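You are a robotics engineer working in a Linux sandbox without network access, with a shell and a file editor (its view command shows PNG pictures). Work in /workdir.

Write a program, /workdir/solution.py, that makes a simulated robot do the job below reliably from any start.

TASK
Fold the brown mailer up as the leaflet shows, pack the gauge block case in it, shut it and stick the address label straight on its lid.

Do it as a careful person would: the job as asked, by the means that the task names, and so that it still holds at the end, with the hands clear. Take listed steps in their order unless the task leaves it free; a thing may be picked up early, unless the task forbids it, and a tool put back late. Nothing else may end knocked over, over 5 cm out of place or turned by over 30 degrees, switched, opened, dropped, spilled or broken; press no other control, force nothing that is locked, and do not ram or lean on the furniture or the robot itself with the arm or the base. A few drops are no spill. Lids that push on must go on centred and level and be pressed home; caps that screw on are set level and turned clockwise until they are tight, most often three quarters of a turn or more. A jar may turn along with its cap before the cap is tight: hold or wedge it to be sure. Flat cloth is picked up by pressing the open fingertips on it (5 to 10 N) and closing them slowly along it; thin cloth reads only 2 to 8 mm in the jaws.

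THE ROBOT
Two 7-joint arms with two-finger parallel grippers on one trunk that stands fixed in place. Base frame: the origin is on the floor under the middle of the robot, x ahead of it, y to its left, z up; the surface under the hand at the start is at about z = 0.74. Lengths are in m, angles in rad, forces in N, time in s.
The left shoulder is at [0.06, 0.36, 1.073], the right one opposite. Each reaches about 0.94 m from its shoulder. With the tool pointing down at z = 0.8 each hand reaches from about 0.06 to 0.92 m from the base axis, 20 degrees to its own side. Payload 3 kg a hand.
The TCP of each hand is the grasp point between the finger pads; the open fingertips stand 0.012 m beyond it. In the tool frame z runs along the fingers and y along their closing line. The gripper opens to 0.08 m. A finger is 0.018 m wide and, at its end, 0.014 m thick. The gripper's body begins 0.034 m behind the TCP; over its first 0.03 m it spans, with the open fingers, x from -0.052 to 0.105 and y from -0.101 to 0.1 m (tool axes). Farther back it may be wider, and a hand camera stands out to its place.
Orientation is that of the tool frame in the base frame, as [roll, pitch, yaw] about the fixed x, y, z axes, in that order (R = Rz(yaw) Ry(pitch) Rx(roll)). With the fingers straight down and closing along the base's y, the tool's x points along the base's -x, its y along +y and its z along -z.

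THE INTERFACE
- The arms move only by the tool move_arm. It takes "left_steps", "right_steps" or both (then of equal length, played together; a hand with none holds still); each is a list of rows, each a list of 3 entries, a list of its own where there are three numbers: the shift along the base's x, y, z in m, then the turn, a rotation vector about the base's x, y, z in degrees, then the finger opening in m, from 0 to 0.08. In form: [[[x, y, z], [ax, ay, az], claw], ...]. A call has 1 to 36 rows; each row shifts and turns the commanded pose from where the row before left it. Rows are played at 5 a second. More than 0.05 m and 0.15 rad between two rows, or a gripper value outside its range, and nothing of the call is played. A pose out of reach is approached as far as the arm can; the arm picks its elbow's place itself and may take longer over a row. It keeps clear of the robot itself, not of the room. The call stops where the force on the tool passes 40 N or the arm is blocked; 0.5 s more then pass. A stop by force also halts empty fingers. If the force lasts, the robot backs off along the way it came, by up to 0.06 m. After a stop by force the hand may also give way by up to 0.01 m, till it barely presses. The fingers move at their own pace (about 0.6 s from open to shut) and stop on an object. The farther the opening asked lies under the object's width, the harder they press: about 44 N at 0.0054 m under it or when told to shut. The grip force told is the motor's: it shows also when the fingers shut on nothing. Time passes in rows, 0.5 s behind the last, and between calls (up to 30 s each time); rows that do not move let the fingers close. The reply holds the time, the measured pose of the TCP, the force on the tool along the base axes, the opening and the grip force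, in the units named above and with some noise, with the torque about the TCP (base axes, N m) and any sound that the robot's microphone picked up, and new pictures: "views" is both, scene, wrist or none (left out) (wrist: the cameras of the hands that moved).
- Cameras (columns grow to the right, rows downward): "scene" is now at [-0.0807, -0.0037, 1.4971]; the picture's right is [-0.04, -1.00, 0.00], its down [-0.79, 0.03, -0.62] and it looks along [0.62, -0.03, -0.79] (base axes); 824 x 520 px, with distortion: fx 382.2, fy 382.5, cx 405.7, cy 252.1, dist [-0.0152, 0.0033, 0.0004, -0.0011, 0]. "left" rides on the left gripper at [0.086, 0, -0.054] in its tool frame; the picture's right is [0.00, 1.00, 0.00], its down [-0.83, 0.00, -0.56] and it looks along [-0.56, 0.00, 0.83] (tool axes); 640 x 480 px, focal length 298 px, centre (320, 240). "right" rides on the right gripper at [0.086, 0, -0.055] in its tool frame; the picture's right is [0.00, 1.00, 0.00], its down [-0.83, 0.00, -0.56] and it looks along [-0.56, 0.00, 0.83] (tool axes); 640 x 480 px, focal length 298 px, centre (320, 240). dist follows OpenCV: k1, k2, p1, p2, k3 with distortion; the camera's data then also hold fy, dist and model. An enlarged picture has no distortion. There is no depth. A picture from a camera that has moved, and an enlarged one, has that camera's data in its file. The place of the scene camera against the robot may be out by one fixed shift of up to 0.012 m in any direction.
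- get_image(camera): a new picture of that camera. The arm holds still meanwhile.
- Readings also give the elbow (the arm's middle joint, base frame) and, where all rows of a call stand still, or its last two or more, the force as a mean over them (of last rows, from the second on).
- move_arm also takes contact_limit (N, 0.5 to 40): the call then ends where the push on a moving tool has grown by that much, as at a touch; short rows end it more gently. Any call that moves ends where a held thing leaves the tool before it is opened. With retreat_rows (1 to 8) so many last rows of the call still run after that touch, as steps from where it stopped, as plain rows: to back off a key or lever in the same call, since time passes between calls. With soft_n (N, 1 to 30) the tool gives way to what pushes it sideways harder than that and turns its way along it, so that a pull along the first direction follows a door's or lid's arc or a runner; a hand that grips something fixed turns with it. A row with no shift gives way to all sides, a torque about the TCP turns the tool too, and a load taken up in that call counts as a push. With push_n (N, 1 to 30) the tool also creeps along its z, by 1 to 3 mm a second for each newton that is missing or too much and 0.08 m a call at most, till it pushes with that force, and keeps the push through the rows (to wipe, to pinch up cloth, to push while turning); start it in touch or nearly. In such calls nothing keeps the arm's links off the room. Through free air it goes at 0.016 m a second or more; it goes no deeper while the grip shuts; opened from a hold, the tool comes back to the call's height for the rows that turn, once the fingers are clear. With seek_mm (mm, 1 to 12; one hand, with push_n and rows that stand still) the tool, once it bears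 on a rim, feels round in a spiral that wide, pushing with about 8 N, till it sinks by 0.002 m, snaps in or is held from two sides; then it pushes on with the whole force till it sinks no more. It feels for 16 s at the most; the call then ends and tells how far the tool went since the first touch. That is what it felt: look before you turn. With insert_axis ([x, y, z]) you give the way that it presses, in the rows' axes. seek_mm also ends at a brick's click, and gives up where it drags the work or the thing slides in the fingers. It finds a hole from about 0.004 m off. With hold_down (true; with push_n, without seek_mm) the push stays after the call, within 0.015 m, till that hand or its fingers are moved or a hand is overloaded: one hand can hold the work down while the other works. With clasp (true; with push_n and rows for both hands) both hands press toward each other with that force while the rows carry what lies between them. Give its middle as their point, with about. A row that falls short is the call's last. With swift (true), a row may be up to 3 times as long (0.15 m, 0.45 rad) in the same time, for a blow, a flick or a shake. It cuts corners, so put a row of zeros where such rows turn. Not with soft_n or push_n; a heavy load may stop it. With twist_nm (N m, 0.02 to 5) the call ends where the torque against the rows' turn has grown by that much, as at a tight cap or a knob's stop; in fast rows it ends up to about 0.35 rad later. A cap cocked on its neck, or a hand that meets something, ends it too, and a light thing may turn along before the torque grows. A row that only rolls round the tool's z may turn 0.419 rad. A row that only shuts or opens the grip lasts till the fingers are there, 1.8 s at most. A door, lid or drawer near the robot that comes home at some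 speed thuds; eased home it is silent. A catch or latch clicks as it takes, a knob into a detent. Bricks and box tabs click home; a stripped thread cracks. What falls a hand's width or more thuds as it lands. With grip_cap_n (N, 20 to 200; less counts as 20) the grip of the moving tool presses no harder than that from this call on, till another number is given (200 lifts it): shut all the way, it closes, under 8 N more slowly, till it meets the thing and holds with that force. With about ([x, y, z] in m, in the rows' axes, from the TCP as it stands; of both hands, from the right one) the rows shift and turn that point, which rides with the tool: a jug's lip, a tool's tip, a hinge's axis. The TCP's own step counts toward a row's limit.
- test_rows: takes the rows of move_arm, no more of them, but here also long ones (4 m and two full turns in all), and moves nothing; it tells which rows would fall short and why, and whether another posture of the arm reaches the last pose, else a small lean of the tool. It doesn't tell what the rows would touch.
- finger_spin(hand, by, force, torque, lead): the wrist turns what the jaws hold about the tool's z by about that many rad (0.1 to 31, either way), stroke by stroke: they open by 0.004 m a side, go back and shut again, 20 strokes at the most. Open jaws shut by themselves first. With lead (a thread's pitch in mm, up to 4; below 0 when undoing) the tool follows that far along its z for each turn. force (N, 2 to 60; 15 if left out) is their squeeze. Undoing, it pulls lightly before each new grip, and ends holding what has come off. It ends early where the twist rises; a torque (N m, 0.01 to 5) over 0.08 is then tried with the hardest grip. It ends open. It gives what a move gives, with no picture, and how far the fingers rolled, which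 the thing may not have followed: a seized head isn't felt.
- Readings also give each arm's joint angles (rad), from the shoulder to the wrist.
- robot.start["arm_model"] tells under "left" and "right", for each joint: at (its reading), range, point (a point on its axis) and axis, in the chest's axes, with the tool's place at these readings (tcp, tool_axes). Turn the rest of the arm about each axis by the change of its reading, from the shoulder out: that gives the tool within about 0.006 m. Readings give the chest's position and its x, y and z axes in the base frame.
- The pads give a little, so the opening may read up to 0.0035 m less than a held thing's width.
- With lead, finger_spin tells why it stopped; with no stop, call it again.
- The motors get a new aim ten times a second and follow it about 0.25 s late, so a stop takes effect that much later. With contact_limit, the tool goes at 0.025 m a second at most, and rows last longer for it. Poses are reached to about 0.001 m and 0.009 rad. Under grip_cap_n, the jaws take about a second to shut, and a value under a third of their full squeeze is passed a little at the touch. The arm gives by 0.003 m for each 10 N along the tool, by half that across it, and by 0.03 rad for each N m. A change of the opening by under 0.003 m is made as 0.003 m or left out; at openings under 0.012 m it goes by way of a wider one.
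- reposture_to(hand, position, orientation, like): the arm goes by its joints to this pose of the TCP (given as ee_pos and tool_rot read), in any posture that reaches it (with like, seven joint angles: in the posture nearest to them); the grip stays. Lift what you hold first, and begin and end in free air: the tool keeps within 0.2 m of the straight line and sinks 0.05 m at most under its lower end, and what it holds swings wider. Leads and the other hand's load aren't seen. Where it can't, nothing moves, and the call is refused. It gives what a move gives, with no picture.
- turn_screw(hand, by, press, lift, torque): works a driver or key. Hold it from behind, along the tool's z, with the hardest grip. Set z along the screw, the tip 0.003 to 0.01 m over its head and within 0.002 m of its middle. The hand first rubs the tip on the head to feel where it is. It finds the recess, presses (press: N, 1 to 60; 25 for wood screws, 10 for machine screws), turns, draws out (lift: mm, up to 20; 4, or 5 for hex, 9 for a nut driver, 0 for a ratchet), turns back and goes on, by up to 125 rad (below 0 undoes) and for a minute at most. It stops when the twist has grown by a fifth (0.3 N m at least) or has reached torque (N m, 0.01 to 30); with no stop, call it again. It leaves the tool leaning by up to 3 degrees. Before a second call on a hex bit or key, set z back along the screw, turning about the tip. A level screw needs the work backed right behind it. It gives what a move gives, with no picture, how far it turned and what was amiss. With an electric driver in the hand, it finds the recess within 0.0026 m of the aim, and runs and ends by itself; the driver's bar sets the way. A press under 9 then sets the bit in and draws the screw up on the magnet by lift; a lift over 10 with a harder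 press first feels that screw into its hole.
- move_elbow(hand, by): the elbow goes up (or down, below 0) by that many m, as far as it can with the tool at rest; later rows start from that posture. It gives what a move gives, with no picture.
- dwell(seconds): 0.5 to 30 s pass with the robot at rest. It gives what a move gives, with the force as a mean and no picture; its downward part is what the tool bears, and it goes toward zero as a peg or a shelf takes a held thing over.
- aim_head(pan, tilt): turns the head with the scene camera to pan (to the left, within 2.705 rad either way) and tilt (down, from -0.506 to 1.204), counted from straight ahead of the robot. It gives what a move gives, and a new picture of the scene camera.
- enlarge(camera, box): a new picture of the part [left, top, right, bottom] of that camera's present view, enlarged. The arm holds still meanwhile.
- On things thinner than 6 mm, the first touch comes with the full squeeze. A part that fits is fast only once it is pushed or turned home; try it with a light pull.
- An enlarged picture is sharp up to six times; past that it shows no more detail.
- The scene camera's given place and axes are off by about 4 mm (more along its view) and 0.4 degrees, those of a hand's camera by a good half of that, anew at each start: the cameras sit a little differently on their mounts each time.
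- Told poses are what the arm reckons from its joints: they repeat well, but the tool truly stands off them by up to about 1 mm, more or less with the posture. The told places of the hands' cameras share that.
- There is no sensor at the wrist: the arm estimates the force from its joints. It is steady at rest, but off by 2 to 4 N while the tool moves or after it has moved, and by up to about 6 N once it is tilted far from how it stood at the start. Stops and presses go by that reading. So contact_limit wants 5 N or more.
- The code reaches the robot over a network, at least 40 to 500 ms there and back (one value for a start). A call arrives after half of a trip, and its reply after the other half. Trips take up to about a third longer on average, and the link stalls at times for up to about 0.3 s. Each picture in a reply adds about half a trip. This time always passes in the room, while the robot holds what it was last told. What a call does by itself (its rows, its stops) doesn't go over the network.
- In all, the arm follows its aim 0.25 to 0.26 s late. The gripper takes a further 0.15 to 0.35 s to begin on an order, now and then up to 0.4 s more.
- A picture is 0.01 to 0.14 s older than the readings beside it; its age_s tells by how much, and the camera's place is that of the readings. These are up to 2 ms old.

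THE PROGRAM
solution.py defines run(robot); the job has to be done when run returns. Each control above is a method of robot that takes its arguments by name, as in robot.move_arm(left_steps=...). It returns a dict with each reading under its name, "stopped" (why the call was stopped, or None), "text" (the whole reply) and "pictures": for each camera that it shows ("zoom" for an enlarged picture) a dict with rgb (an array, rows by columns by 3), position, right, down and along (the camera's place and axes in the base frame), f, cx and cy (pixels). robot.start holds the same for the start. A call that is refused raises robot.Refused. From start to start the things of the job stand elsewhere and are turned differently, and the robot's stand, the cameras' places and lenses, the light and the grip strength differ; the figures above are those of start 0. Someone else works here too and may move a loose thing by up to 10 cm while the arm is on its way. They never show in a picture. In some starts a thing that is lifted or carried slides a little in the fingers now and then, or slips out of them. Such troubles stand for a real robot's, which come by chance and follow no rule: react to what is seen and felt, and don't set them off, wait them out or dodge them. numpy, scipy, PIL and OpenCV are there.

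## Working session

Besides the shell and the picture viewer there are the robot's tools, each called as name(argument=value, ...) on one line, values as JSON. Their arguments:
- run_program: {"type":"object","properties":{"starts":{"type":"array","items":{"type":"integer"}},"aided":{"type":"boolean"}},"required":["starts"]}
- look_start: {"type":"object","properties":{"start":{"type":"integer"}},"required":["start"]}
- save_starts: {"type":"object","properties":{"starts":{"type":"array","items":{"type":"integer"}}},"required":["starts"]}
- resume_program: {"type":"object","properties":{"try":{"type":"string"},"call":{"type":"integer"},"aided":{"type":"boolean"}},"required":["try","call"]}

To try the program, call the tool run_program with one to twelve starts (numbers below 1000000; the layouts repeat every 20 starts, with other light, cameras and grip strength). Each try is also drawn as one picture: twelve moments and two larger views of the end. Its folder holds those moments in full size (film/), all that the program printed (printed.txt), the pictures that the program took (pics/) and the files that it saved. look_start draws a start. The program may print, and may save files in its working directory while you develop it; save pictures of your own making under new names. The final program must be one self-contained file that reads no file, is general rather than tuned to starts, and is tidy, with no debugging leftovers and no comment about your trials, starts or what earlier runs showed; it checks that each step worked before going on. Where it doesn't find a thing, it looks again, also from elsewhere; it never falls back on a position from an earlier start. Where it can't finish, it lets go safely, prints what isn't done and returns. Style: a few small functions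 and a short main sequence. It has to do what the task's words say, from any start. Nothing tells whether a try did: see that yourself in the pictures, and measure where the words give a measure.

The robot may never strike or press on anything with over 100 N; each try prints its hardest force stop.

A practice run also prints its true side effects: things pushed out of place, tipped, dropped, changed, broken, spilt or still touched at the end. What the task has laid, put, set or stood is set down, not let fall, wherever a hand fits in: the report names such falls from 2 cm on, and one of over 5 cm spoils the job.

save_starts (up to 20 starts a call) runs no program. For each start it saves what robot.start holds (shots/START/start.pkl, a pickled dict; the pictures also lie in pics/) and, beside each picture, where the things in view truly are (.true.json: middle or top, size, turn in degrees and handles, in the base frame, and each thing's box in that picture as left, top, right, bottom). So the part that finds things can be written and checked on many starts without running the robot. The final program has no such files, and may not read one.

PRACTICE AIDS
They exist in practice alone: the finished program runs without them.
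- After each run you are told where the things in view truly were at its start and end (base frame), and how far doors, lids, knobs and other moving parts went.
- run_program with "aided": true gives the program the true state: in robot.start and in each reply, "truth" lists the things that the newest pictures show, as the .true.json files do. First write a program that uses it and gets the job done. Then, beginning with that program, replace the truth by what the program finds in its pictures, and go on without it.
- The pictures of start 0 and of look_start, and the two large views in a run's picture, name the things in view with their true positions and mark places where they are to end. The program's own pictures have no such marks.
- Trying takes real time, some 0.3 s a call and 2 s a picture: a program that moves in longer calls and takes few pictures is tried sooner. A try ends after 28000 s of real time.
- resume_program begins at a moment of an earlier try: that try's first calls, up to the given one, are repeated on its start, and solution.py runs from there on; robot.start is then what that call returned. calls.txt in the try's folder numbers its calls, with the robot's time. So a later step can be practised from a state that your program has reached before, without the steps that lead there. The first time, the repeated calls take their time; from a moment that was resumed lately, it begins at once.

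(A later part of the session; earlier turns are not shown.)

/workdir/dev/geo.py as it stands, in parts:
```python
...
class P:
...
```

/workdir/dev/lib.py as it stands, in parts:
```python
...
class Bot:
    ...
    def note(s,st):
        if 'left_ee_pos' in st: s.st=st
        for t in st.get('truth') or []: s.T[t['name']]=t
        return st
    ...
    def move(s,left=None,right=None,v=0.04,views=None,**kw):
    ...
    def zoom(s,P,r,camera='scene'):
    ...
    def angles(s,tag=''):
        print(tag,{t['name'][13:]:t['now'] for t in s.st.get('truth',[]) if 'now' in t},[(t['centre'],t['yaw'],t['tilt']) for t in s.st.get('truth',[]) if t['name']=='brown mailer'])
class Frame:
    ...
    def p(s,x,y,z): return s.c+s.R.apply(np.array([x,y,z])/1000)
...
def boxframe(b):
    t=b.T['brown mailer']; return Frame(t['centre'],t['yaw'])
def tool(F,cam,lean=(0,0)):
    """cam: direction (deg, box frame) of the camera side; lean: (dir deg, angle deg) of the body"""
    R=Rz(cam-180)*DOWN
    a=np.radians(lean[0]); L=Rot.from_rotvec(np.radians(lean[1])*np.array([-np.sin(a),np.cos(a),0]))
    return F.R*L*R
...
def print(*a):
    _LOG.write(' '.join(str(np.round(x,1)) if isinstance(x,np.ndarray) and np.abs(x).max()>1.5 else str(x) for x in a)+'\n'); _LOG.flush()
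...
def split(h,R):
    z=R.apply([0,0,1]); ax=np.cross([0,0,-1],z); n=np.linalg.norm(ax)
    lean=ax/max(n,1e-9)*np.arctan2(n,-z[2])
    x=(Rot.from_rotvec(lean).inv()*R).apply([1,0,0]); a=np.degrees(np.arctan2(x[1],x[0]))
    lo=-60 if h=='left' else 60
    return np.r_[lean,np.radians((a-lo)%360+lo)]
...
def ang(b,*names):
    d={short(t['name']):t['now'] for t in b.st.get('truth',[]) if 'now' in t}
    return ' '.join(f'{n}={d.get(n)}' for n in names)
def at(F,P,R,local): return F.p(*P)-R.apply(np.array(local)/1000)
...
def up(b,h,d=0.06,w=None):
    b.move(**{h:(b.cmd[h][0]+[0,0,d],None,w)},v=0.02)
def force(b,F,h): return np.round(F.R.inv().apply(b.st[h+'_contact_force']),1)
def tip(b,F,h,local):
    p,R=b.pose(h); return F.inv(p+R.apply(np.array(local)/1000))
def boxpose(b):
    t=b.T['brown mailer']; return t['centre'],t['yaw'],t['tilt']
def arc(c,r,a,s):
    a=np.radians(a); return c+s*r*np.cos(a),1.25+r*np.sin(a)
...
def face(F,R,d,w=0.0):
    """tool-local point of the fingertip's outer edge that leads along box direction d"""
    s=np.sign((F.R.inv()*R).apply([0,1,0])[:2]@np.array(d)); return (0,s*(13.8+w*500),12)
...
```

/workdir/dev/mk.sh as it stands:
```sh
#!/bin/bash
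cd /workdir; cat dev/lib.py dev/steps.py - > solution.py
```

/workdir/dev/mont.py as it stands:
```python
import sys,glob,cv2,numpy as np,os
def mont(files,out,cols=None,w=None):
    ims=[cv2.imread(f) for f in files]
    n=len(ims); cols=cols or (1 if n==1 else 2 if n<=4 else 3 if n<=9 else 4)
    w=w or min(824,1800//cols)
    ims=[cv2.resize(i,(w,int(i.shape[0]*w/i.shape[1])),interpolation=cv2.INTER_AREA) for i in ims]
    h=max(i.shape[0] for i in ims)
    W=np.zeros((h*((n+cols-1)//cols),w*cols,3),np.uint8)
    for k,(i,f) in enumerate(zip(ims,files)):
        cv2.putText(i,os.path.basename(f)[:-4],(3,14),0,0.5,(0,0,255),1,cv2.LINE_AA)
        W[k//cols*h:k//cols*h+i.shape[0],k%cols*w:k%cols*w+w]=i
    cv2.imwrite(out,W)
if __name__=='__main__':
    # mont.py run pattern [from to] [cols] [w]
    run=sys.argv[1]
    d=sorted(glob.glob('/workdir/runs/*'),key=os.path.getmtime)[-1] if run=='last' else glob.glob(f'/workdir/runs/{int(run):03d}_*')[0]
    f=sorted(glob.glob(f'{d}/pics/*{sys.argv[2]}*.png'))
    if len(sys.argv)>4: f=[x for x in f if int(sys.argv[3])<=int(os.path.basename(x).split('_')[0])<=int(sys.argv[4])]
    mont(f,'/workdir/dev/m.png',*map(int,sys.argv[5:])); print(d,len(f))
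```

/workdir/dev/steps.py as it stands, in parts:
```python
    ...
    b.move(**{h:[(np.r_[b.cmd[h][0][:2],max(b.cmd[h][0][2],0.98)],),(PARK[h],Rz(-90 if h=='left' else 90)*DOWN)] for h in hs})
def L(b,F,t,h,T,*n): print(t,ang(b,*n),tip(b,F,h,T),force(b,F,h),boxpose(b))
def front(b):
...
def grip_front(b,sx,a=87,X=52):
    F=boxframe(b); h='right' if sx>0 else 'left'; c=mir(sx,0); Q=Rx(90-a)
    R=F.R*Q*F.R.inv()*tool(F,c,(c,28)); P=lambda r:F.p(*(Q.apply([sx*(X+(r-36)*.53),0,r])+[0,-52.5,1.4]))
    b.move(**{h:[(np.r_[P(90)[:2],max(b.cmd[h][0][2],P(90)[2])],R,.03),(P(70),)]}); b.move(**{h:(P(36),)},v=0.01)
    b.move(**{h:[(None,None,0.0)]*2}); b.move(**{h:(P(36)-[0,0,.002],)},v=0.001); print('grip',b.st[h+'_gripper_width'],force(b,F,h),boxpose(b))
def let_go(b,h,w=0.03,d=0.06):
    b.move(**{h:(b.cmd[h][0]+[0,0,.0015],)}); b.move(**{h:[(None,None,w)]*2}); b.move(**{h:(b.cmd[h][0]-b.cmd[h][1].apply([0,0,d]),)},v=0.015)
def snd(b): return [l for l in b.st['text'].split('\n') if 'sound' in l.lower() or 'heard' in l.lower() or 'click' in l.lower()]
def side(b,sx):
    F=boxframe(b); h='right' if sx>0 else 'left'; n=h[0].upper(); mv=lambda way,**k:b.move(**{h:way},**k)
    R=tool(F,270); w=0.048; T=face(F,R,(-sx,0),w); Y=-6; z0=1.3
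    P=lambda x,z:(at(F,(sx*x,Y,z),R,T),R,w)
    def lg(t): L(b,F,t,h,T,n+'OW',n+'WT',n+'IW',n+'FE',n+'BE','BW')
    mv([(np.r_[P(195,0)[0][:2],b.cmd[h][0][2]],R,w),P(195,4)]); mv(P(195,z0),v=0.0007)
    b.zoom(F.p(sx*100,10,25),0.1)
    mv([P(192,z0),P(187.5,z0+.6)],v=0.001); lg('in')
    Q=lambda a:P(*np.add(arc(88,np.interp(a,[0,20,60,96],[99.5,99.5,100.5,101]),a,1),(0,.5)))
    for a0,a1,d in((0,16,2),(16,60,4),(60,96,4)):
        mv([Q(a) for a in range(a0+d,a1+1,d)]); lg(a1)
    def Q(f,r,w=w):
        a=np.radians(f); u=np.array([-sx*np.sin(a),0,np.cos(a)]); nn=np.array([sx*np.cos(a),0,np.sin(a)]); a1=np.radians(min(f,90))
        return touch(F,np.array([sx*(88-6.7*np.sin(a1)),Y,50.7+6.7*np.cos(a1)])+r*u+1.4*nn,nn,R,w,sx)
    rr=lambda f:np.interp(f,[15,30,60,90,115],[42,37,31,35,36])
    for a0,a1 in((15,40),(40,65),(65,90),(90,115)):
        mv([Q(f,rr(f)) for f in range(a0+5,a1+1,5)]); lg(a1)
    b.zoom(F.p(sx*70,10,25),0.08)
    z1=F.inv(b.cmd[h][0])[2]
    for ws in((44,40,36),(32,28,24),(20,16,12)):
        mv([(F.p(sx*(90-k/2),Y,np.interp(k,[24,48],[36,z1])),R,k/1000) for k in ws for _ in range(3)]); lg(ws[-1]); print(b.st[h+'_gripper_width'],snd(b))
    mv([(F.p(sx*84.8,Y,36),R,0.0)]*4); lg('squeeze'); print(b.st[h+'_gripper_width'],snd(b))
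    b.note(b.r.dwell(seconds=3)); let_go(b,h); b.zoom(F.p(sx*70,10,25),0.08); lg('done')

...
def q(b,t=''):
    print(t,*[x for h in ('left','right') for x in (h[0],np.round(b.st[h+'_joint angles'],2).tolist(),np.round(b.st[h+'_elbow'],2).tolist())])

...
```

```bash
cd /workdir; cat > dev/log.sh <<'E'
#!/bin/bash
cd /workdir; d=${2:-$(ls -dt runs/* | head -1)}; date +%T; python3 - $d ${1:-220} <<'P'
import sys,re,glob
d=sys.argv[1]; C=[(int(l.split()[0]),float(l.split()[1])) for l in open(d+'/calls.txt') if l[0].isdigit()]
for l in open(glob.glob(d+'/**/log.txt',recursive=True)[0]):
    l=re.sub(r'@([\d.]+)',lambda m:'#%d'%min(C,key=lambda c:abs(c[1]-float(m[1])))[0],l.rstrip())
    print(re.sub(r' +',' ',l)[:int(sys.argv[2])])
P
E
python3 - <<'E'
s=open('dev/steps.py').read()
s=s.replace("def L(b,F,t,h,T,*n): print(t,ang(b,*n),tip(b,F,h,T),force(b,F,h),boxpose(b))","def L(b,F,t,h,T,*n): print(f\"@{b.st['clock']}\",t,ang(b,*n),tip(b,F,h,T),force(b,F,h),boxpose(b))")
i=s.index("    Q=lambda a:P(*np.add(arc(88,"); j=s.index("    def Q(f,r,w=w)")
s=s[:i]+'''    Q=lambda a:P(*np.add(arc(88,np.interp(a,[0,12],[99.5,97.5]),a,1),(0,.5)))
    for a0,a1,d in((0,16,2),(16,34,3),(34,54,4)):
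        mv([Q(a) for a in range(a0+d,a1+1,d)]); lg(a1)
    mv([P(*arc(88,np.interp(a,[20,54],[112,98]),a,1)) for a in range(50,13,-6)]); lg('rest')
    Q=lambda a:P(*np.add(arc(88,102,a,1),(1.4,-13)))
    for a0,a1,d in((18,54,4),(54,90,4)):
        mv([Q(a) for a in range(a0+d,a1+1,d)]); lg(a1)
'''+s[j:]
s=s.replace("rr=lambda f:np.interp(f,[15,30,60,90,115],[42,37,31,35,36])","rr=lambda f:np.interp(f,[15,30,60,90,115],[35,34,31,35,36])")
open('dev/steps.py','w').write(s)
E
grep -n "" runs/039_start0/calls.txt | sed -n '118,128p' | cut -c1-150
dev/mk.sh <<'E'
def run(robot):
    b=Bot(robot); z=lambda:(b.zoom(np.array([.38,-.05,.76]),0.2),b.angles())
    z(); side(b,-1); q(b)
E
```

```text
118:118 270.0 s move_arm
119:119 271.7 s move_arm
120:120 277.5 s dwell
121:121 280.1 s move_arm
122:122 281.7 s move_arm
123:123 282.0 s enlarge
124:124 284.1 s move_arm
125:125 285.7 s move_arm
126:126 286.1 s enlarge
127:127 288.6 s move_arm
128:128 291.0 s move_arm
```

resume_program(try="039_start0", call=122, aided=true)

```text
start 0: the program ran to its end; ended at 329 s after 26 calls; force stops 0; side effects: mailer right inner is still touched; picture: runs/040_start0/film.png
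truly, at the start (base frame, m): brown mailer middle [0.465, -0.039, 0.741], turned -104.0 degrees; gauge block case middle [0.558, -0.265, 0.752], turned -106.0 degrees; brown mailer inside top [0.469, -0.04, 0.743], turned -104.0 degrees; address label middle [0.559, 0.198, 0.815], turned -59.0 degrees; label feeder middle [0.596, 0.221, 0.777], turned -59.0 degrees; brown mailer left inner wall middle [0.506, 0.124, 0.741], turned to 0.0 degrees (shut 90.0, open 0.0); brown mailer right wall top middle [0.43, -0.176, 0.741], turned to 0.0 degrees (shut 90.0, open 0.0); brown mailer right inner wall middle [0.424, -0.202, 0.741], turned to 0.0 degrees (shut 90.0, open 0.0); brown mailer right back ear middle [0.512, -0.162, 0.741], turned to 0.0 degrees (shut 90.0, open 0.0); brown mailer left wall top middle [0.499, 0.097, 0.741], turned to 0.0 degrees (shut 90.0, open 0.0); brown mailer right outer wall middle [0.437, -0.149, 0.741], turned to -0.0 degrees (shut 90.0, open 0.0); brown mailer left outer wall middle [0.492, 0.07, 0.741], turned to -0.0 degrees (shut 90.0, open 0.0); small round plug gauge middle [0.48, -0.407, 0.786], turned -90.0 degrees; brown mailer right lid wing middle [0.591, -0.169, 0.741], turned to 0.0 degrees (shut 90.0, open 0.0); brown mailer left back ear middle [0.564, 0.046, 0.741], turned to 0.0 degrees (shut 90.0, open 0.0); brown mailer right front ear middle [0.365, -0.125, 0.741], turned to -0.0 degrees (shut 90.0, open 0.0)
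truly, at the end (base frame, m): brown mailer middle [0.374, -0.061, 0.742], turned -90.0 degrees; gauge block case middle [0.552, -0.295, 0.752], turned -99.0 degrees; brown mailer inside top [0.378, -0.061, 0.743], turned -90.0 degrees; brown mailer right inner wall middle [0.373, -0.229, 0.741], turned to 0.9 degrees (shut 90.0, open 0.0); brown mailer right wall top middle [0.373, -0.202, 0.741], turned to -0.1 degrees (shut 90.0, open 0.0); brown mailer right outer wall middle [0.374, -0.174, 0.742], turned to -0.9 degrees (shut 90.0, open 0.0); brown mailer left lid wing middle [0.441, 0.034, 0.842], turned to 0.1 degrees (shut 90.0, open 0.0); brown mailer left front ear middle [0.343, 0.025, 0.766], turned to 88.9 degrees (shut 90.0, open 0.0); brown mailer right back ear middle [0.407, -0.146, 0.768], turned to 89.9 degrees (shut 90.0, open 0.0); brown mailer left back ear middle [0.408, 0.025, 0.768], turned to 87.4 degrees (shut 90.0, open 0.0); brown mailer right front ear middle [0.342, -0.146, 0.767], turned to 88.9 degrees (shut 90.0, open 0.0); brown mailer left outer wall middle [0.375, 0.052, 0.742], turned to 1.0 degrees (shut 90.0, open 0.0); brown mailer left wall top middle [0.375, 0.08, 0.742], turned to 4.1 degrees (shut 90.0, open 0.0); brown mailer lid middle [0.441, -0.061, 0.841], turned to 0.9 degrees (shut 90.0, open 0.0); brown mailer front wall middle [0.32, -0.061, 0.766], turned to 85.3 degrees (shut 90.0, open 0.0); brown mailer right lid wing middle [0.44, -0.155, 0.842], turned to 0.5 degrees (shut 90.0, open 0.0)
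truly, parts that move: brown mailer left inner wall turns from 90 (shut) to 0 (open) degrees: 0 at the start, -1.6 to 14.5 on the way, -1.5 at the end; brown mailer right wall top turns from 90 (shut) to 0 (open) degrees: 0 at the start, -0.8 to 0.2 on the way, -0.1 at the end; brown mailer right inner wall turns from 90 (shut) to 0 (open) degrees: 0 at the start, 0 to 1 on the way, 0.9 at the end; brown mailer right back ear turns from 90 (shut) to 0 (open) degrees: 0 at the start, -26.2 to 153.9 on the way, 89.9 at the end; brown mailer left wall top turns from 90 (shut) to 0 (open) degrees: 0 at the start, -0.6 to 21.5 on the way, 4.1 at the end; brown mailer right outer wall turns from 90 (shut) to 0 (open) degrees: -0 at the start, -1 to 3.7 on the way, -0.9 at the end; brown mailer left outer wall turns from 90 (shut) to 0 (open) degrees: -0 at the start, -0.4 to 15.8 on the way, 1 at the end; brown mailer right lid wing turns from 90 (shut) to 0 (open) degrees: 0 at the start, 0 to 0.6 on the way, 0.5 at the end
```

```bash
cd /workdir; dev/log.sh 200; python3 dev/mont.py last zoom
```

```text
14:53:36
 LBE=88 LFE=90 LIW=1 LLW=0 LOW=0 LWT=-1 RBE=90 RFE=89 RIW=1 RLW=0 ROW=-0 RWT=-1 ([0.374, -0.06, 0.742], -90.0, 0)
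#128 in LOW=0.1 LWT=-0.5 LIW=0.4 LFE=89.8 LBE=87.5 BW=81.4 [-190.1 -5.5 0.9] [-9.9 0. 2.9] ([0.374, -0.06, 0.742], -90.0, 0)
#129 16 LOW=2.9 LWT=13.4 LIW=13.0 LFE=89.8 LBE=87.5 BW=None [-183.6 -6. 28.2] [-6.8 -0.9 2.5] ([0.374, -0.061, 0.741], -90.0, 0)
#130 34 LOW=15.8 LWT=21.5 LIW=14.5 LFE=89.8 LBE=87.5 BW=None [-169.5 -5.8 55.6] [-4.5 0. 1.1] ([0.374, -0.061, 0.742], -90.0, 0)
#131 54 LOW=0.9 LWT=4.1 LIW=-1.6 LFE=89.8 LBE=87.5 BW=None [-145.3 -5.6 80.6] [-2.4 0. 1.9] ([0.374, -0.061, 0.742], -90.0, 0)
#132 rest LOW=0.9 LWT=4.1 LIW=-1.6 LFE=89.8 LBE=87.5 BW=81.4 [-196.8 -6. 28.2] [ 0.3 -0.2 1.6] ([0.374, -0.061, 0.742], -90.0, 0)
#133 54 LOW=0.9 LWT=4.1 LIW=-1.6 LFE=89.8 LBE=87.5 BW=None [-149.3 -6. 70.3] [-1.6 -0.9 2.2] ([0.374, -0.061, 0.742], -90.0, 0)
#134 90 LOW=0.9 LWT=4.1 LIW=-1.6 LFE=89.8 LBE=87.5 BW=None [-89. -6. 89.8] [-2.6 1. 0.7] ([0.374, -0.061, 0.742], -90.0, 0)
#135 40 LOW=0.9 LWT=4.1 LIW=-1.6 LFE=89.8 LBE=87.5 BW=None [-61. -5.9 85.1] [-1.1 0. 0.9] ([0.374, -0.061, 0.742], -90.0, 0)
#136 65 LOW=0.9 LWT=4.1 LIW=-1.6 LFE=89.8 LBE=87.5 BW=None [-48.1 -5.4 70.7] [-1.5 0.9 1.9] ([0.374, -0.061, 0.742], -90.0, 0)
#137 90 LOW=0.9 LWT=4.1 LIW=-1.5 LFE=89.8 LBE=87.5 BW=None [-39.7 -6.2 51.5] [-1.3 -0.1 1.7] ([0.374, -0.061, 0.742], -90.0, 0)
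#138 115 LOW=0.9 LWT=4.1 LIW=-1.5 LFE=89.8 LBE=87.5 BW=None [-39.5 -6.4 39.1] [-0.9 -0.6 2.6] ([0.374, -0.061, 0.742], -90.0, 0)
#140 36 LOW=0.9 LWT=4.1 LIW=None LFE=89.8 LBE=87.5 BW=81.4 [-34.3 -5.8 30.8] [-0.4 -0.4 2.6] ([0.374, -0.061, 0.742], -90.0, 0)
0.036 []
#141 24 LOW=0.9 LWT=4.1 LIW=-1.5 LFE=89.8 LBE=87.5 BW=None [-39.9 -6.3 23.2] [ 0.1 -1.5 0.8] ([0.374, -0.061, 0.742], -90.0, 0)
0.024 []
#142 12 LOW=0.9 LWT=4.1 LIW=-1.5 LFE=89.8 LBE=87.5 BW=None [-46.5 -6. 23.7] [ 0.4 -0.6 0.6] ([0.374, -0.061, 0.742], -90.0, 0)
0.012 []
#143 squeeze LOW=0.9 LWT=4.1 LIW=-1.5 LFE=89.3 LBE=87.5 BW=None [-46.5 -6.1 23.8] [ 1. -0.7 0.5] ([0.374, -0.061, 0.742], -90.0, 0)
0.0024 []
#147 done LOW=1.0 LWT=4.1 LIW=None LFE=88.9 LBE=87.4 BW=None [-46.8 -6. 85.3] [-1.4 0.9 0.8] ([0.374, -0.061, 0.742], -90.0, 0)
 l [-0.68, 1.29, 1.44, 2.42, -1.48, 1.27, 1.71] [0.35, 0.49, 1.15] r [1.45, 0.58, -0.98, 2.7, 1.81, 0.87, -2.72] [0.15, -0.16, 1.31]
/workdir/runs/040_start0 4
```

```bash
cd /workdir; python3 - <<'E'
s=open('dev/steps.py').read()
i=s.index("    Q=lambda a:P(*np.add(arc(88,"); j=s.index("    def Q(f,r,w=w)")
s=s[:i]+'''    Q=lambda a:P(*np.add(arc(140,47.5,a,1),(0,.6)))
    for a0,a1,d in((0,28,4),(28,56,4),(56,80,4)):
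        mv([Q(a) for a in range(a0+d,a1+1,d)]); lg(a1)
    mv([P(*arc(140,np.interp(a,[30,76],[58,48]),a,1)) for a in range(72,20,-8)]+[P(196,16)]); lg('rest')
    Q=lambda a:P(*np.add(arc(88,92,a,1),(1,-17)))
    mv([P(185,16)]+[Q(a) for a in range(22,41,3)],v=0.004); lg(40)
    mv([Q(a) for a in range(44,61,4)]); lg(60)
    Q=lambda a:P(*arc(88,np.interp(a,[54,110],[77,74]),a,1))
    for a0,a1,d in((54,82,4),(82,110,4)):
        mv([Q(a) for a in range(a0+d,a1+1,d)]); lg(a1)
'''+s[j:]
s=s.replace("for a0,a1 in((15,40),(40,65),(65,90),(90,115))","for a0,a1 in((55,90),(90,115))")
open('dev/steps.py','w').write(s)
E
dev/mk.sh <<'E'
def run(robot):
    b=Bot(robot); z=lambda:(b.zoom(np.array([.38,-.05,.76]),0.2),b.angles())
    z(); side(b,-1); q(b)
E
```

```text
(no output)
```

resume_program(try="039_start0", call=122, aided=true)

```text
start 0: the program ran to its end; ended at 332 s after 26 calls; force stops 0; side effects: mailer right inner is still touched; picture: runs/041_start0/film.png
truly, at the start (base frame, m): brown mailer middle [0.465, -0.039, 0.741], turned -104.0 degrees; gauge block case middle [0.558, -0.265, 0.752], turned -106.0 degrees; brown mailer inside top [0.469, -0.04, 0.743], turned -104.0 degrees; address label middle [0.559, 0.198, 0.815], turned -59.0 degrees; label feeder middle [0.596, 0.221, 0.777], turned -59.0 degrees; brown mailer left inner wall middle [0.506, 0.124, 0.741], turned to 0.0 degrees (shut 90.0, open 0.0); brown mailer right wall top middle [0.43, -0.176, 0.741], turned to 0.0 degrees (shut 90.0, open 0.0); brown mailer right inner wall middle [0.424, -0.202, 0.741], turned to 0.0 degrees (shut 90.0, open 0.0); brown mailer right back ear middle [0.512, -0.162, 0.741], turned to 0.0 degrees (shut 90.0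, open 0.0); brown mailer left wall top middle [0.499, 0.097, 0.741], turned to 0.0 degrees (shut 90.0, open 0.0); brown mailer right outer wall middle [0.437, -0.149, 0.741], turned to -0.0 degrees (shut 90.0, open 0.0); brown mailer left outer wall middle [0.492, 0.07, 0.741], turned to -0.0 degrees (shut 90.0, open 0.0); small round plug gauge middle [0.48, -0.407, 0.786], turned -90.0 degrees; brown mailer right lid wing middle [0.591, -0.169, 0.741], turned to 0.0 degrees (shut 90.0, open 0.0); brown mailer left back ear middle [0.564, 0.046, 0.741], turned to 0.0 degrees (shut 90.0, open 0.0); brown mailer right front ear middle [0.365, -0.125, 0.741], turned to -0.0 degrees (shut 90.0, open 0.0)
truly, at the end (base frame, m): brown mailer middle [0.374, -0.061, 0.742], turned -90.0 degrees; brown mailer inside top [0.378, -0.061, 0.743], turned -90.0 degrees; brown mailer right inner wall middle [0.373, -0.229, 0.741], turned to 0.9 degrees (shut 90.0, open 0.0); brown mailer right wall top middle [0.373, -0.202, 0.741], turned to -0.3 degrees (shut 90.0, open 0.0); brown mailer right outer wall middle [0.373, -0.174, 0.742], turned to -0.6 degrees (shut 90.0, open 0.0); brown mailer left lid wing middle [0.441, 0.034, 0.842], turned to 0.1 degrees (shut 90.0, open 0.0); brown mailer left front ear middle [0.342, 0.025, 0.766], turned to 88.8 degrees (shut 90.0, open 0.0); brown mailer right back ear middle [0.407, -0.146, 0.768], turned to 89.9 degrees (shut 90.0, open 0.0); brown mailer left back ear middle [0.408, 0.025, 0.768], turned to 87.4 degrees (shut 90.0, open 0.0); brown mailer right front ear middle [0.342, -0.146, 0.767], turned to 88.9 degrees (shut 90.0, open 0.0); brown mailer left outer wall middle [0.374, 0.052, 0.742], turned to 0.2 degrees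 (shut 90.0, open 0.0); brown mailer left inner wall middle [0.374, 0.097, 0.761], turned to 52.2 degrees (shut 90.0, open 0.0); brown mailer left wall top middle [0.374, 0.08, 0.742], turned to 2.1 degrees (shut 90.0, open 0.0); brown mailer lid middle [0.441, -0.061, 0.841], turned to 0.9 degrees (shut 90.0, open 0.0); brown mailer front wall middle [0.319, -0.061, 0.766], turned to 85.6 degrees (shut 90.0, open 0.0); brown mailer right lid wing middle [0.44, -0.155, 0.842], turned to 0.5 degrees (shut 90.0, open 0.0)
truly, parts that move: brown mailer left inner wall turns from 90 (shut) to 0 (open) degrees: 0 at the start, 0 to 72.2 on the way, 52.2 at the end; brown mailer right wall top turns from 90 (shut) to 0 (open) degrees: 0 at the start, -0.7 to 0 on the way, -0.3 at the end; brown mailer right inner wall turns from 90 (shut) to 0 (open) degrees: 0 at the start, 0 to 0.9 on the way, 0.9 at the end; brown mailer right back ear turns from 90 (shut) to 0 (open) degrees: 0 at the start, 0 to 89.9 on the way, 89.9 at the end; brown mailer left wall top turns from 90 (shut) to 0 (open) degrees: 0 at the start, -0.6 to 14.1 on the way, 2.1 at the end; brown mailer right outer wall turns from 90 (shut) to 0 (open) degrees: -0 at the start, -0.8 to 3.4 on the way, -0.6 at the end; brown mailer left outer wall turns from 90 (shut) to 0 (open) degrees: -0 at the start, -0.1 to 12.8 on the way, 0.2 at the end; brown mailer right lid wing turns from 90 (shut) to 0 (open) degrees: 0 at the start, 0 to 0.5 on the way, 0.5 at the end
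```

```bash
cd /workdir; dev/log.sh 200; python3 dev/mont.py last zoom
```

```text
14:57:11
 FW=85 LBE=88 LFE=90 LIW=1 LLW=0 LOW=0 LWT=-1 L=1 RBE=90 RFE=89 RIW=1 RLW=0 ROW=-0 RWT=-1 ([0.374, -0.06, 0.742], -90.0, 0)
#128 in LOW=0.1 LWT=-0.5 LIW=0.4 LFE=89.8 LBE=87.5 BW=81.4 [-190.1 -5.5 0.9] [-9.9 0. 2.9] ([0.374, -0.06, 0.742], -90.0, 0)
#129 28 LOW=-0.0 LWT=13.0 LIW=13.3 LFE=89.8 LBE=87.5 BW=81.4 [-184.3 -5.9 23.2] [-9.6 -0.9 3.1] ([0.374, -0.061, 0.742], -90.0, 0)
#130 56 LOW=-0.1 LWT=14.1 LIW=43.8 LFE=89.8 LBE=87.5 BW=81.4 [-167.8 -5.6 42.1] [-7.8 -0.7 6.5] ([0.374, -0.061, 0.742], -90.0, 0)
#131 80 LOW=-0.1 LWT=12.2 LIW=72.2 LFE=89.8 LBE=87.5 BW=81.4 [-148.2 -5.7 49.6] [-4.7 0.8 6.2] ([0.374, -0.061, 0.741], -90.0, 0)
#132 rest LOW=-0.0 LWT=2.6 LIW=34.2 LFE=89.8 LBE=87.5 BW=81.4 [-196.1 -6.1 15.6] [ 0.5 -0.3 2.2] ([0.374, -0.061, 0.742], -90.0, 0)
#133 40 LOW=6.7 LWT=9.0 LIW=54.5 LFE=89.8 LBE=87.5 BW=81.4 [-159.6 -6. 42.8] [-2.3 0.3 1.2] ([0.374, -0.061, 0.742], -90.0, 1)
#134 60 LOW=12.8 LWT=13.8 LIW=70.0 LFE=89.8 LBE=87.5 BW=81.4 [-135.7 -5.9 63.4] [-3.7 -0.1 0.4] ([0.374, -0.061, 0.747], -90.0, 3)
#135 82 LOW=0.2 LWT=2.1 LIW=53.4 LFE=89.8 LBE=87.4 BW=None [-98.6 -6.1 76.3] [-1.8 0.5 1.2] ([0.374, -0.061, 0.742], -90.0, 0)
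#136 110 LOW=0.2 LWT=2.1 LIW=52.3 LFE=89.8 LBE=87.4 BW=None [-62.9 -6.2 70.2] [-1.6 0.4 1.6] ([0.374, -0.061, 0.742], -90.0, 0)
#137 90 LOW=0.2 LWT=2.1 LIW=52.3 LFE=89.8 LBE=87.4 BW=81.3 [-39.2 -6.5 51.9] [-1.8 1.1 2.3] ([0.374, -0.061, 0.742], -90.0, 0)
#138 115 LOW=0.2 LWT=2.1 LIW=52.3 LFE=89.8 LBE=87.4 BW=81.3 [-39.9 -6.4 39.5] [-0.3 0.8 2.3] ([0.374, -0.061, 0.742], -90.0, 0)
#140 36 LOW=0.2 LWT=2.1 LIW=52.3 LFE=89.8 LBE=87.4 BW=81.3 [-34. -6.2 31.6] [-0.7 -1.4 1.2] ([0.374, -0.061, 0.742], -90.0, 0)
0.036 []
#141 24 LOW=0.2 LWT=2.1 LIW=52.3 LFE=89.8 LBE=87.4 BW=81.3 [-40.3 -6. 23. ] [-0.7 -0.7 1.6] ([0.374, -0.061, 0.742], -90.0, 0)
0.024 []
#142 12 LOW=0.2 LWT=2.1 LIW=52.3 LFE=89.8 LBE=87.4 BW=81.3 [-46. -5.3 23.5] [-1.1 0.3 1.6] ([0.374, -0.061, 0.742], -90.0, 0)
0.012 []
#143 squeeze LOW=0.2 LWT=2.1 LIW=52.3 LFE=88.7 LBE=87.4 BW=81.3 [-47. -5.7 23.7] [0.6 0.5 2.4] ([0.374, -0.061, 0.742], -90.0, 0)
0.0024 []
#147 done LOW=0.2 LWT=2.1 LIW=52.2 LFE=88.8 LBE=87.4 BW=None [-46.9 -6.2 85. ] [-0.5 -1.3 -0.6] ([0.374, -0.061, 0.742], -90.0, 0)
 l [-0.68, 1.3, 1.44, 2.42, -1.49, 1.28, 1.71] [0.35, 0.49, 1.15] r [1.45, 0.58, -0.98, 2.7, 1.81, 0.87, -2.72] [0.15, -0.16, 1.31]
/workdir/runs/041_start0 4
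```

```bash
cd /workdir; python3 - <<'E'
s=open('dev/steps.py').read()
i=s.index("def side(b,sx)"); j=s.index("    def Q(f,r,w=w)")
s=s[:i]+'''def side(b,sx):
    F=boxframe(b); h='right' if sx>0 else 'left'; n=h[0].upper(); mv=lambda way,**k:b.move(**{h:way},**k)
    R=tool(F,270); w=0.048; T=face(F,R,(-sx,0),w); Y=-24; z0=1.3
    P=lambda x,z:(at(F,(sx*x,Y,z),R,T),R,w)
    def lg(t): L(b,F,t,h,T,n+'OW',n+'WT',n+'IW',n+'FE',n+'BE','BW')
    mv([(np.r_[P(199,0)[0][:2],b.cmd[h][0][2]],R,w),P(199,4)]); mv(P(199,z0),v=0.0007)
    b.zoom(F.p(sx*100,10,25),0.1)
    mv([P(195,z0),P(190.5,z0+.6)],v=0.001); lg('in')
    Q=lambda a:P(*np.add(arc(141,49,a,1),(0,.6)))
    mv([Q(a) for a in range(4,73,4)]); lg(72)
    mv([P(*arc(141,np.interp(a,[24,68],[60,50]),a,1)) for a in range(64,20,-8)]+[P(198,14)]); lg('rest')
    Q=lambda a:P(*np.add(arc(88,np.interp(a,[18,40],[101,97]),a,1),(1,-17)))
    mv([P(188,14)]+[Q(a) for a in range(20,41,2)],v=0.004); lg(40)
    mv([Q(a) for a in range(44,61,4)]); lg(60)
    Q=lambda a:P(*arc(88,np.interp(a,[54,110],[83,76]),a,1))
    for a0,a1,d in((54,82,4),(82,110,4)):
        mv([Q(a) for a in range(a0+d,a1+1,d)]); lg(a1)
'''+s[j:]
open('dev/steps.py','w').write(s)
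E
dev/mk.sh <<'E'
def run(robot):
    b=Bot(robot); z=lambda:(b.zoom(np.array([.38,-.05,.76]),0.2),b.angles())
    z(); up(b,'right',0.08); grip_front(b,1,88); side(b,-1); q(b)
E
```

```text
(no output)
```

resume_program(try="039_start0", call=122, aided=true)

```text
start 0: the program crashed; ended at 327 s after 24 calls; force stops 0; side effects: mailer front is still touched; mailer left inner is still touched; picture: runs/042_start0/film.png
truly, at the start (base frame, m): brown mailer middle [0.465, -0.039, 0.741], turned -104.0 degrees; gauge block case middle [0.558, -0.265, 0.752], turned -106.0 degrees; brown mailer inside top [0.469, -0.04, 0.743], turned -104.0 degrees; address label middle [0.559, 0.198, 0.815], turned -59.0 degrees; label feeder middle [0.596, 0.221, 0.777], turned -59.0 degrees; brown mailer left inner wall middle [0.506, 0.124, 0.741], turned to 0.0 degrees (shut 90.0, open 0.0); brown mailer right wall top middle [0.43, -0.176, 0.741], turned to 0.0 degrees (shut 90.0, open 0.0); brown mailer right inner wall middle [0.424, -0.202, 0.741], turned to 0.0 degrees (shut 90.0, open 0.0); brown mailer right back ear middle [0.512, -0.162, 0.741], turned to 0.0 degrees (shut 90.0, open 0.0); brown mailer left wall top middle [0.499, 0.097, 0.741], turned to 0.0 degrees (shut 90.0, open 0.0); brown mailer right outer wall middle [0.437, -0.149, 0.741], turned to -0.0 degrees (shut 90.0, open 0.0); brown mailer left outer wall middle [0.492, 0.07, 0.741], turned to -0.0 degrees (shut 90.0, open 0.0); small round plug gauge middle [0.48, -0.407, 0.786], turned -90.0 degrees; brown mailer right lid wing middle [0.591, -0.169, 0.741], turned to 0.0 degrees (shut 90.0, open 0.0); brown mailer left back ear middle [0.564, 0.046, 0.741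], turned to 0.0 degrees (shut 90.0, open 0.0); brown mailer right front ear middle [0.365, -0.125, 0.741], turned to -0.0 degrees (shut 90.0, open 0.0)
truly, at the end (base frame, m): brown mailer middle [0.372, -0.06, 0.742], turned -90.0 degrees; brown mailer inside top [0.376, -0.06, 0.743], turned -90.0 degrees; brown mailer left front ear middle [0.341, 0.025, 0.765], turned to 90.0 degrees (shut 90.0, open 0.0); brown mailer left inner wall middle [0.372, 0.018, 0.772], turned to 124.6 degrees (shut 90.0, open 0.0); brown mailer left outer wall middle [0.372, 0.028, 0.766], turned to 90.5 degrees (shut 90.0, open 0.0); brown mailer left wall top middle [0.372, 0.026, 0.793], turned to 41.4 degrees (shut 90.0, open 0.0); brown mailer right front ear middle [0.342, -0.145, 0.765], turned to 88.9 degrees (shut 90.0, open 0.0); brown mailer front wall middle [0.319, -0.06, 0.766], turned to 88.2 degrees (shut 90.0, open 0.0); brown mailer left back ear middle [0.406, 0.025, 0.768], turned to 89.8 degrees (shut 90.0, open 0.0); brown mailer right outer wall middle [0.373, -0.173, 0.742], turned to 0.3 degrees (shut 90.0, open 0.0); brown mailer right back ear middle [0.406, -0.145, 0.768], turned to 89.9 degrees (shut 90.0, open 0.0); brown mailer left lid wing middle [0.439, 0.035, 0.842], turned to 0.1 degrees (shut 90.0, open 0.0); brown mailer back wall middle [0.429, -0.059, 0.766], turned to 81.3 degrees (shut 90.0, open 0.0); brown mailer right inner wall middle [0.373, -0.228, 0.742], turned to 0.6 degrees (shut 90.0, open 0.0); brown mailer lid middle [0.439, -0.059, 0.84], turned to 0.7 degrees (shut 90.0, open 0.0); brown mailer tuck flap middle [0.449, -0.06, 0.911], turned to 1.0 degrees (shut 90.0, open 0.0)
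truly, parts that move: brown mailer left inner wall turns from 90 (shut) to 0 (open) degrees: 0 at the start, 0 to 132.4 on the way, 124.6 at the end; brown mailer right wall top turns from 90 (shut) to 0 (open) degrees: 0 at the start, -0.7 to 0 on the way, -0.6 at the end; brown mailer right inner wall turns from 90 (shut) to 0 (open) degrees: 0 at the start, 0 to 0.8 on the way, 0.6 at the end; brown mailer right back ear turns from 90 (shut) to 0 (open) degrees: 0 at the start, 0 to 89.9 on the way, 89.9 at the end; brown mailer left wall top turns from 90 (shut) to 0 (open) degrees: 0 at the start, -0.6 to 42.1 on the way, 41.4 at the end; brown mailer right outer wall turns from 90 (shut) to 0 (open) degrees: -0 at the start, -0 to 0.3 on the way, 0.3 at the end; brown mailer left outer wall turns from 90 (shut) to 0 (open) degrees: -0 at the start, -0.1 to 90.5 on the way, 90.5 at the end; brown mailer right lid wing turns from 90 (shut) to 0 (open) degrees: 0 at the start, 0 to 0.5 on the way, 0.5 at the end
Traceback (most recent call last):
  File "solution.py", line 315, in run
    z(); up(b,'right',0.08); grip_front(b,1,88); side(b,-1); q(b)
                                                 ~~~~^^^^^^
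  File "solution.py", line 300, in side
    mv([(F.p(sx*(90-k/2),Y,np.interp(k,[24,48],[36,z1])),R,k/1000) for k in ws for _ in range(3)]); lg(ws[-1]); print(b.st[h+'_gripper_width'],snd(b))
    ~~^^^^^^^^^^^^^^^^^^^^^^^^^^^^^^^^^^^^^^^^^^^^^^^^^^^^^^^^^^^^^^^^^^^^^^^^^^^^^^^^^^^^^^^^^^^^
  File "solution.py", line 275, in <lambda>
    F=boxframe(b); h='right' if sx>0 else 'left'; n=h[0].upper(); mv=lambda way,**k:b.move(**{h:way},**k)
                                                                                    ~~~~~~^^^^^^^^^^^^^^^
  File "solution.py", line 52, in move
    if s.strict: raise SystemError('stopped')
                 ^^^^^^^^^^^^^^^^^^^^^^^^^^^^
SystemError: stopped
```

```bash
cd /workdir; dev/log.sh 200; python3 dev/mont.py last zoom
```

```text
15:00:51
 FW=85 LBE=88 LFE=90 LIW=1 LLW=0 LOW=0 LWT=-1 L=1 RBE=90 RFE=89 RIW=1 RLW=0 ROW=-0 RWT=-1 ([0.374, -0.06, 0.742], -90.0, 0)
grip 0.0024 [-0.6 1.2 8.3] ([0.373, -0.06, 0.742], -90.0, 0)
#133 in LOW=0.1 LWT=-0.3 LIW=0.5 LFE=89.8 LBE=None BW=80.9 [-191.9 -23.2 1. ] [-6.5 0.4 1.6] ([0.373, -0.062, 0.742], -90.0, 0)
#134 72 LOW=-0.1 LWT=11.7 LIW=61.5 LFE=89.8 LBE=87.4 BW=80.9 [-156.5 -23.3 49.8] [-5. 0. 7.7] ([0.373, -0.063, 0.742], -90.0, 0)
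#135 rest LOW=0.1 LWT=3.2 LIW=28.4 LFE=89.8 LBE=None BW=80.9 [-197.6 -24.6 14. ] [-1.4 1.8 2.4] ([0.373, -0.061, 0.741], -90.0, 0)
#136 40 LOW=9.7 LWT=10.2 LIW=46.5 LFE=89.8 LBE=87.4 BW=80.9 [-163.3 -24.1 46.3] [-3.5 0.1 0.4] ([0.373, -0.061, 0.742], -90.0, 0)
#137 60 LOW=27.5 LWT=12.1 LIW=50.1 LFE=89.8 LBE=87.4 BW=80.9 [-137.7 -23.7 67.9] [-2.7 0.6 0.7] ([0.373, -0.061, 0.742], -90.0, 0)
#138 82 LOW=52.7 LWT=14.0 LIW=57.2 LFE=89.8 LBE=87.4 BW=80.9 [-99.1 -24.1 80.3] [-2.6 -0.4 2.1] ([0.373, -0.061, 0.741], -90.0, 0)
#139 110 LOW=77.3 LWT=15.0 LIW=64.8 LFE=89.8 LBE=87.4 BW=80.9 [-62.6 -24.2 73.2] [-2.1 -1. 2.7] ([0.373, -0.061, 0.741], -90.0, 0)
#140 90 LOW=90.5 LWT=16.9 LIW=84.3 LFE=90.1 LBE=90.1 BW=80.8 [-39.4 -23.9 52.8] [-1.1 0.5 4. ] ([0.373, -0.061, 0.742], -90.0, 0)
#141 115 LOW=90.4 LWT=15.3 LIW=107.1 LFE=89.9 LBE=89.8 BW=80.8 [-40.4 -24.2 39.8] [-1.8 1. 3.8] ([0.373, -0.061, 0.741], -90.0, 0)
#143 36 LOW=87.9 LWT=12.7 LIW=117.5 LFE=89.8 LBE=89.0 BW=80.7 [-34.5 -23.7 33.1] [-2.9 1.3 7. ] ([0.372, -0.061, 0.741], -90.0, 0)
0.036 []
#144 24 LOW=90.5 LWT=18.7 LIW=132.4 LFE=90.1 LBE=89.9 BW=81.0 [-39.9 -24. 25. ] [1. 0.3 4.9] ([0.372, -0.06, 0.741], -90.0, 0)
0.0236 []
STOPPED stopped in row 5 (left hand): the held thing left the tool; the commanded pose is now the
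/workdir/runs/042_start0 3
```

```bash
cd /workdir; python3 - <<'E'
s=open('dev/lib.py').read()
s=s.replace("if s.strict: raise","if s.strict and 'held thing' not in st['stopped']: raise")
open('dev/lib.py','w').write(s)
E
dev/mk.sh <<'E'
def run(robot):
    b=Bot(robot); z=lambda:(b.zoom(np.array([.38,-.0,.76]),0.1),b.angles())
    z(); F=boxframe(b); b.w['right']=0; h='left'; sx=-1; Y=-24; R=tool(F,270); n='L'
    def lg(t): L(b,F,t,h,(0,0,12),n+'OW',n+'WT',n+'IW',n+'FE',n+'BE','BW'); print(b.st[h+'_gripper_width'],b.st[h+'_finger_force'],snd(b))
    b.cmd['right']=(b.cmd['right'][0]-[0,0,.002],b.cmd['right'][1])
    for k in (20,16,12,0):
        b.move(left=[(F.p(sx*(90-max(k,10)/2),Y,36),R,k/1000)]*3); lg(k); b.zoom(F.p(-85,-10,40),0.05,'left')
    b.note(b.r.dwell(seconds=3)); lg('dw'); let_go(b,h); b.zoom(F.p(sx*80,0,25),0.08,'left'); lg('done'); z()
E
```

```text
(no output)
```

resume_program(try="042_start0", call=144, aided=true)

```text
start 0: the program ran to its end; ended at 344 s after 17 calls; force stops 0; side effects: mailer front is still touched; picture: runs/043_start0/film.png
truly, at the start (base frame, m): brown mailer middle [0.465, -0.039, 0.741], turned -104.0 degrees; gauge block case middle [0.558, -0.265, 0.752], turned -106.0 degrees; brown mailer inside top [0.469, -0.04, 0.743], turned -104.0 degrees; address label middle [0.559, 0.198, 0.815], turned -59.0 degrees; label feeder middle [0.596, 0.221, 0.777], turned -59.0 degrees; brown mailer left inner wall middle [0.506, 0.124, 0.741], turned to 0.0 degrees (shut 90.0, open 0.0); brown mailer right wall top middle [0.43, -0.176, 0.741], turned to 0.0 degrees (shut 90.0, open 0.0); brown mailer right inner wall middle [0.424, -0.202, 0.741], turned to 0.0 degrees (shut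 90.0, open 0.0); brown mailer right back ear middle [0.512, -0.162, 0.741], turned to 0.0 degrees (shut 90.0, open 0.0); brown mailer left wall top middle [0.499, 0.097, 0.741], turned to 0.0 degrees (shut 90.0, open 0.0); brown mailer right outer wall middle [0.437, -0.149, 0.741], turned to -0.0 degrees (shut 90.0, open 0.0); brown mailer left outer wall middle [0.492, 0.07, 0.741], turned to -0.0 degrees (shut 90.0, open 0.0); small round plug gauge middle [0.48, -0.407, 0.786], turned -90.0 degrees; brown mailer right lid wing middle [0.591, -0.169, 0.741], turned to 0.0 degrees (shut 90.0, open 0.0); brown mailer left back ear middle [0.564, 0.046, 0.741], turned to 0.0 degrees (shut 90.0, open 0.0); brown mailer right front ear middle [0.365, -0.125, 0.741], turned to -0.0 degrees (shut 90.0, open 0.0)
truly, at the end (base frame, m): brown mailer middle [0.372, -0.059, 0.742], turned -90.0 degrees; brown mailer inside top [0.376, -0.059, 0.743], turned -90.0 degrees; brown mailer right front ear middle [0.342, -0.144, 0.765], turned to 88.9 degrees (shut 90.0, open 0.0); brown mailer left inner wall middle [0.372, 0.038, 0.796], turned to 75.6 degrees (shut 90.0, open 0.0); brown mailer front wall middle [0.319, -0.059, 0.766], turned to 88.1 degrees (shut 90.0, open 0.0); brown mailer left wall top middle [0.372, 0.06, 0.784], turned to 31.3 degrees (shut 90.0, open 0.0); brown mailer left front ear middle [0.341, 0.026, 0.765], turned to 89.5 degrees (shut 90.0, open 0.0); brown mailer left outer wall middle [0.372, 0.045, 0.761], turned to 52.2 degrees (shut 90.0, open 0.0); brown mailer right outer wall middle [0.373, -0.172, 0.742], turned to 0.3 degrees (shut 90.0, open 0.0); brown mailer left back ear middle [0.405, 0.027, 0.768], turned to 87.0 degrees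 (shut 90.0, open 0.0); brown mailer left lid wing middle [0.438, 0.036, 0.842], turned to 0.1 degrees (shut 90.0, open 0.0); brown mailer right back ear middle [0.406, -0.144, 0.768], turned to 89.9 degrees (shut 90.0, open 0.0); brown mailer back wall middle [0.428, -0.058, 0.766], turned to 81.6 degrees (shut 90.0, open 0.0); brown mailer lid middle [0.439, -0.058, 0.84], turned to 0.7 degrees (shut 90.0, open 0.0); brown mailer right inner wall middle [0.373, -0.227, 0.742], turned to 0.6 degrees (shut 90.0, open 0.0); brown mailer tuck flap middle [0.448, -0.059, 0.912], turned to 1.0 degrees (shut 90.0, open 0.0)
truly, parts that move: brown mailer left inner wall turns from 90 (shut) to 0 (open) degrees: 0 at the start, 0 to 132.4 on the way, 75.6 at the end; brown mailer right wall top turns from 90 (shut) to 0 (open) degrees: 0 at the start, -0.7 to 0 on the way, -0.6 at the end; brown mailer right inner wall turns from 90 (shut) to 0 (open) degrees: 0 at the start, 0 to 0.8 on the way, 0.6 at the end; brown mailer right back ear turns from 90 (shut) to 0 (open) degrees: 0 at the start, 0 to 89.9 on the way, 89.9 at the end; brown mailer left wall top turns from 90 (shut) to 0 (open) degrees: 0 at the start, -0.6 to 57.3 on the way, 31.3 at the end; brown mailer right outer wall turns from 90 (shut) to 0 (open) degrees: -0 at the start, -0 to 0.3 on the way, 0.3 at the end; brown mailer left outer wall turns from 90 (shut) to 0 (open) degrees: -0 at the start, -0.1 to 90.6 on the way, 52.2 at the end; brown mailer right lid wing turns from 90 (shut) to 0 (open) degrees: 0 at the start, 0 to 0.5 on the way, 0.5 at the end
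```

```bash
cd /workdir; dev/log.sh 200; python3 dev/mont.py last zoom
```

```text
15:04:42
 BW=81 FW=88 LBE=90 LFE=90 LIW=132 LLW=0 LOW=90 LWT=19 L=1 RBE=90 RFE=89 RIW=1 ROW=0 RWT=-1 ([0.372, -0.06, 0.741], -90.0, 0)
#147 20 LOW=90.5 LWT=25.0 LIW=130.7 LFE=90.4 LBE=89.9 BW=81.2 [-79.7 -23.8 23.1] [3.5 1.5 2.3] ([0.372, -0.059, 0.741], -89.0, 0)
0.0208 5.0 []
STOPPED stopped in row 3 (left hand): the held thing left the tool; the commanded pose is now the
#150 16 LOW=90.4 LWT=38.4 LIW=125.2 LFE=89.9 LBE=89.8 BW=81.5 [-82.7 -23.4 23.6] [0.8 0.3 1.2] ([0.372, -0.058, 0.742], -90.0, 0)
0.0172 1.1 []
#152 12 LOW=90.5 LWT=45.0 LIW=125.4 LFE=90.3 LBE=89.9 BW=81.6 [-84.3 -23.9 23.4] [-0.4 1.5 -0.5] ([0.372, -0.058, 0.742], -89.0, 0)
0.0128 9.2 []
#154 0 LOW=90.6 LWT=56.5 LIW=122.7 LFE=89.9 LBE=89.9 BW=81.7 [-85.7 -24. 23.7] [-2. 1.8 1.5] ([0.371, -0.059, 0.742], -89.0, 0)
0.0084 44.4 []
#156 dw LOW=90.6 LWT=57.3 LIW=122.0 LFE=89.9 LBE=89.9 BW=81.7 [-85.5 -24. 23.7] [-2.2 2.1 1.7] ([0.371, -0.059, 0.742], -89.0, 0)
0.0084 44.3 []
#159 done LOW=52.2 LWT=31.3 LIW=75.6 LFE=89.5 LBE=87.0 BW=81.6 [-85.5 -24.3 84.8] [-1.5 -0.3 -0.5] ([0.372, -0.059, 0.742], -90.0, 0)
0.0296 0.0 []
 BW=82 FW=88 LBE=87 LFE=90 LIW=76 LLW=0 LOW=52 LWT=31 L=1 RBE=90 RFE=89 ROW=0 RWT=-1 ([0.372, -0.059, 0.742], -90.0, 0)
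/workdir/runs/043_start0 7
```

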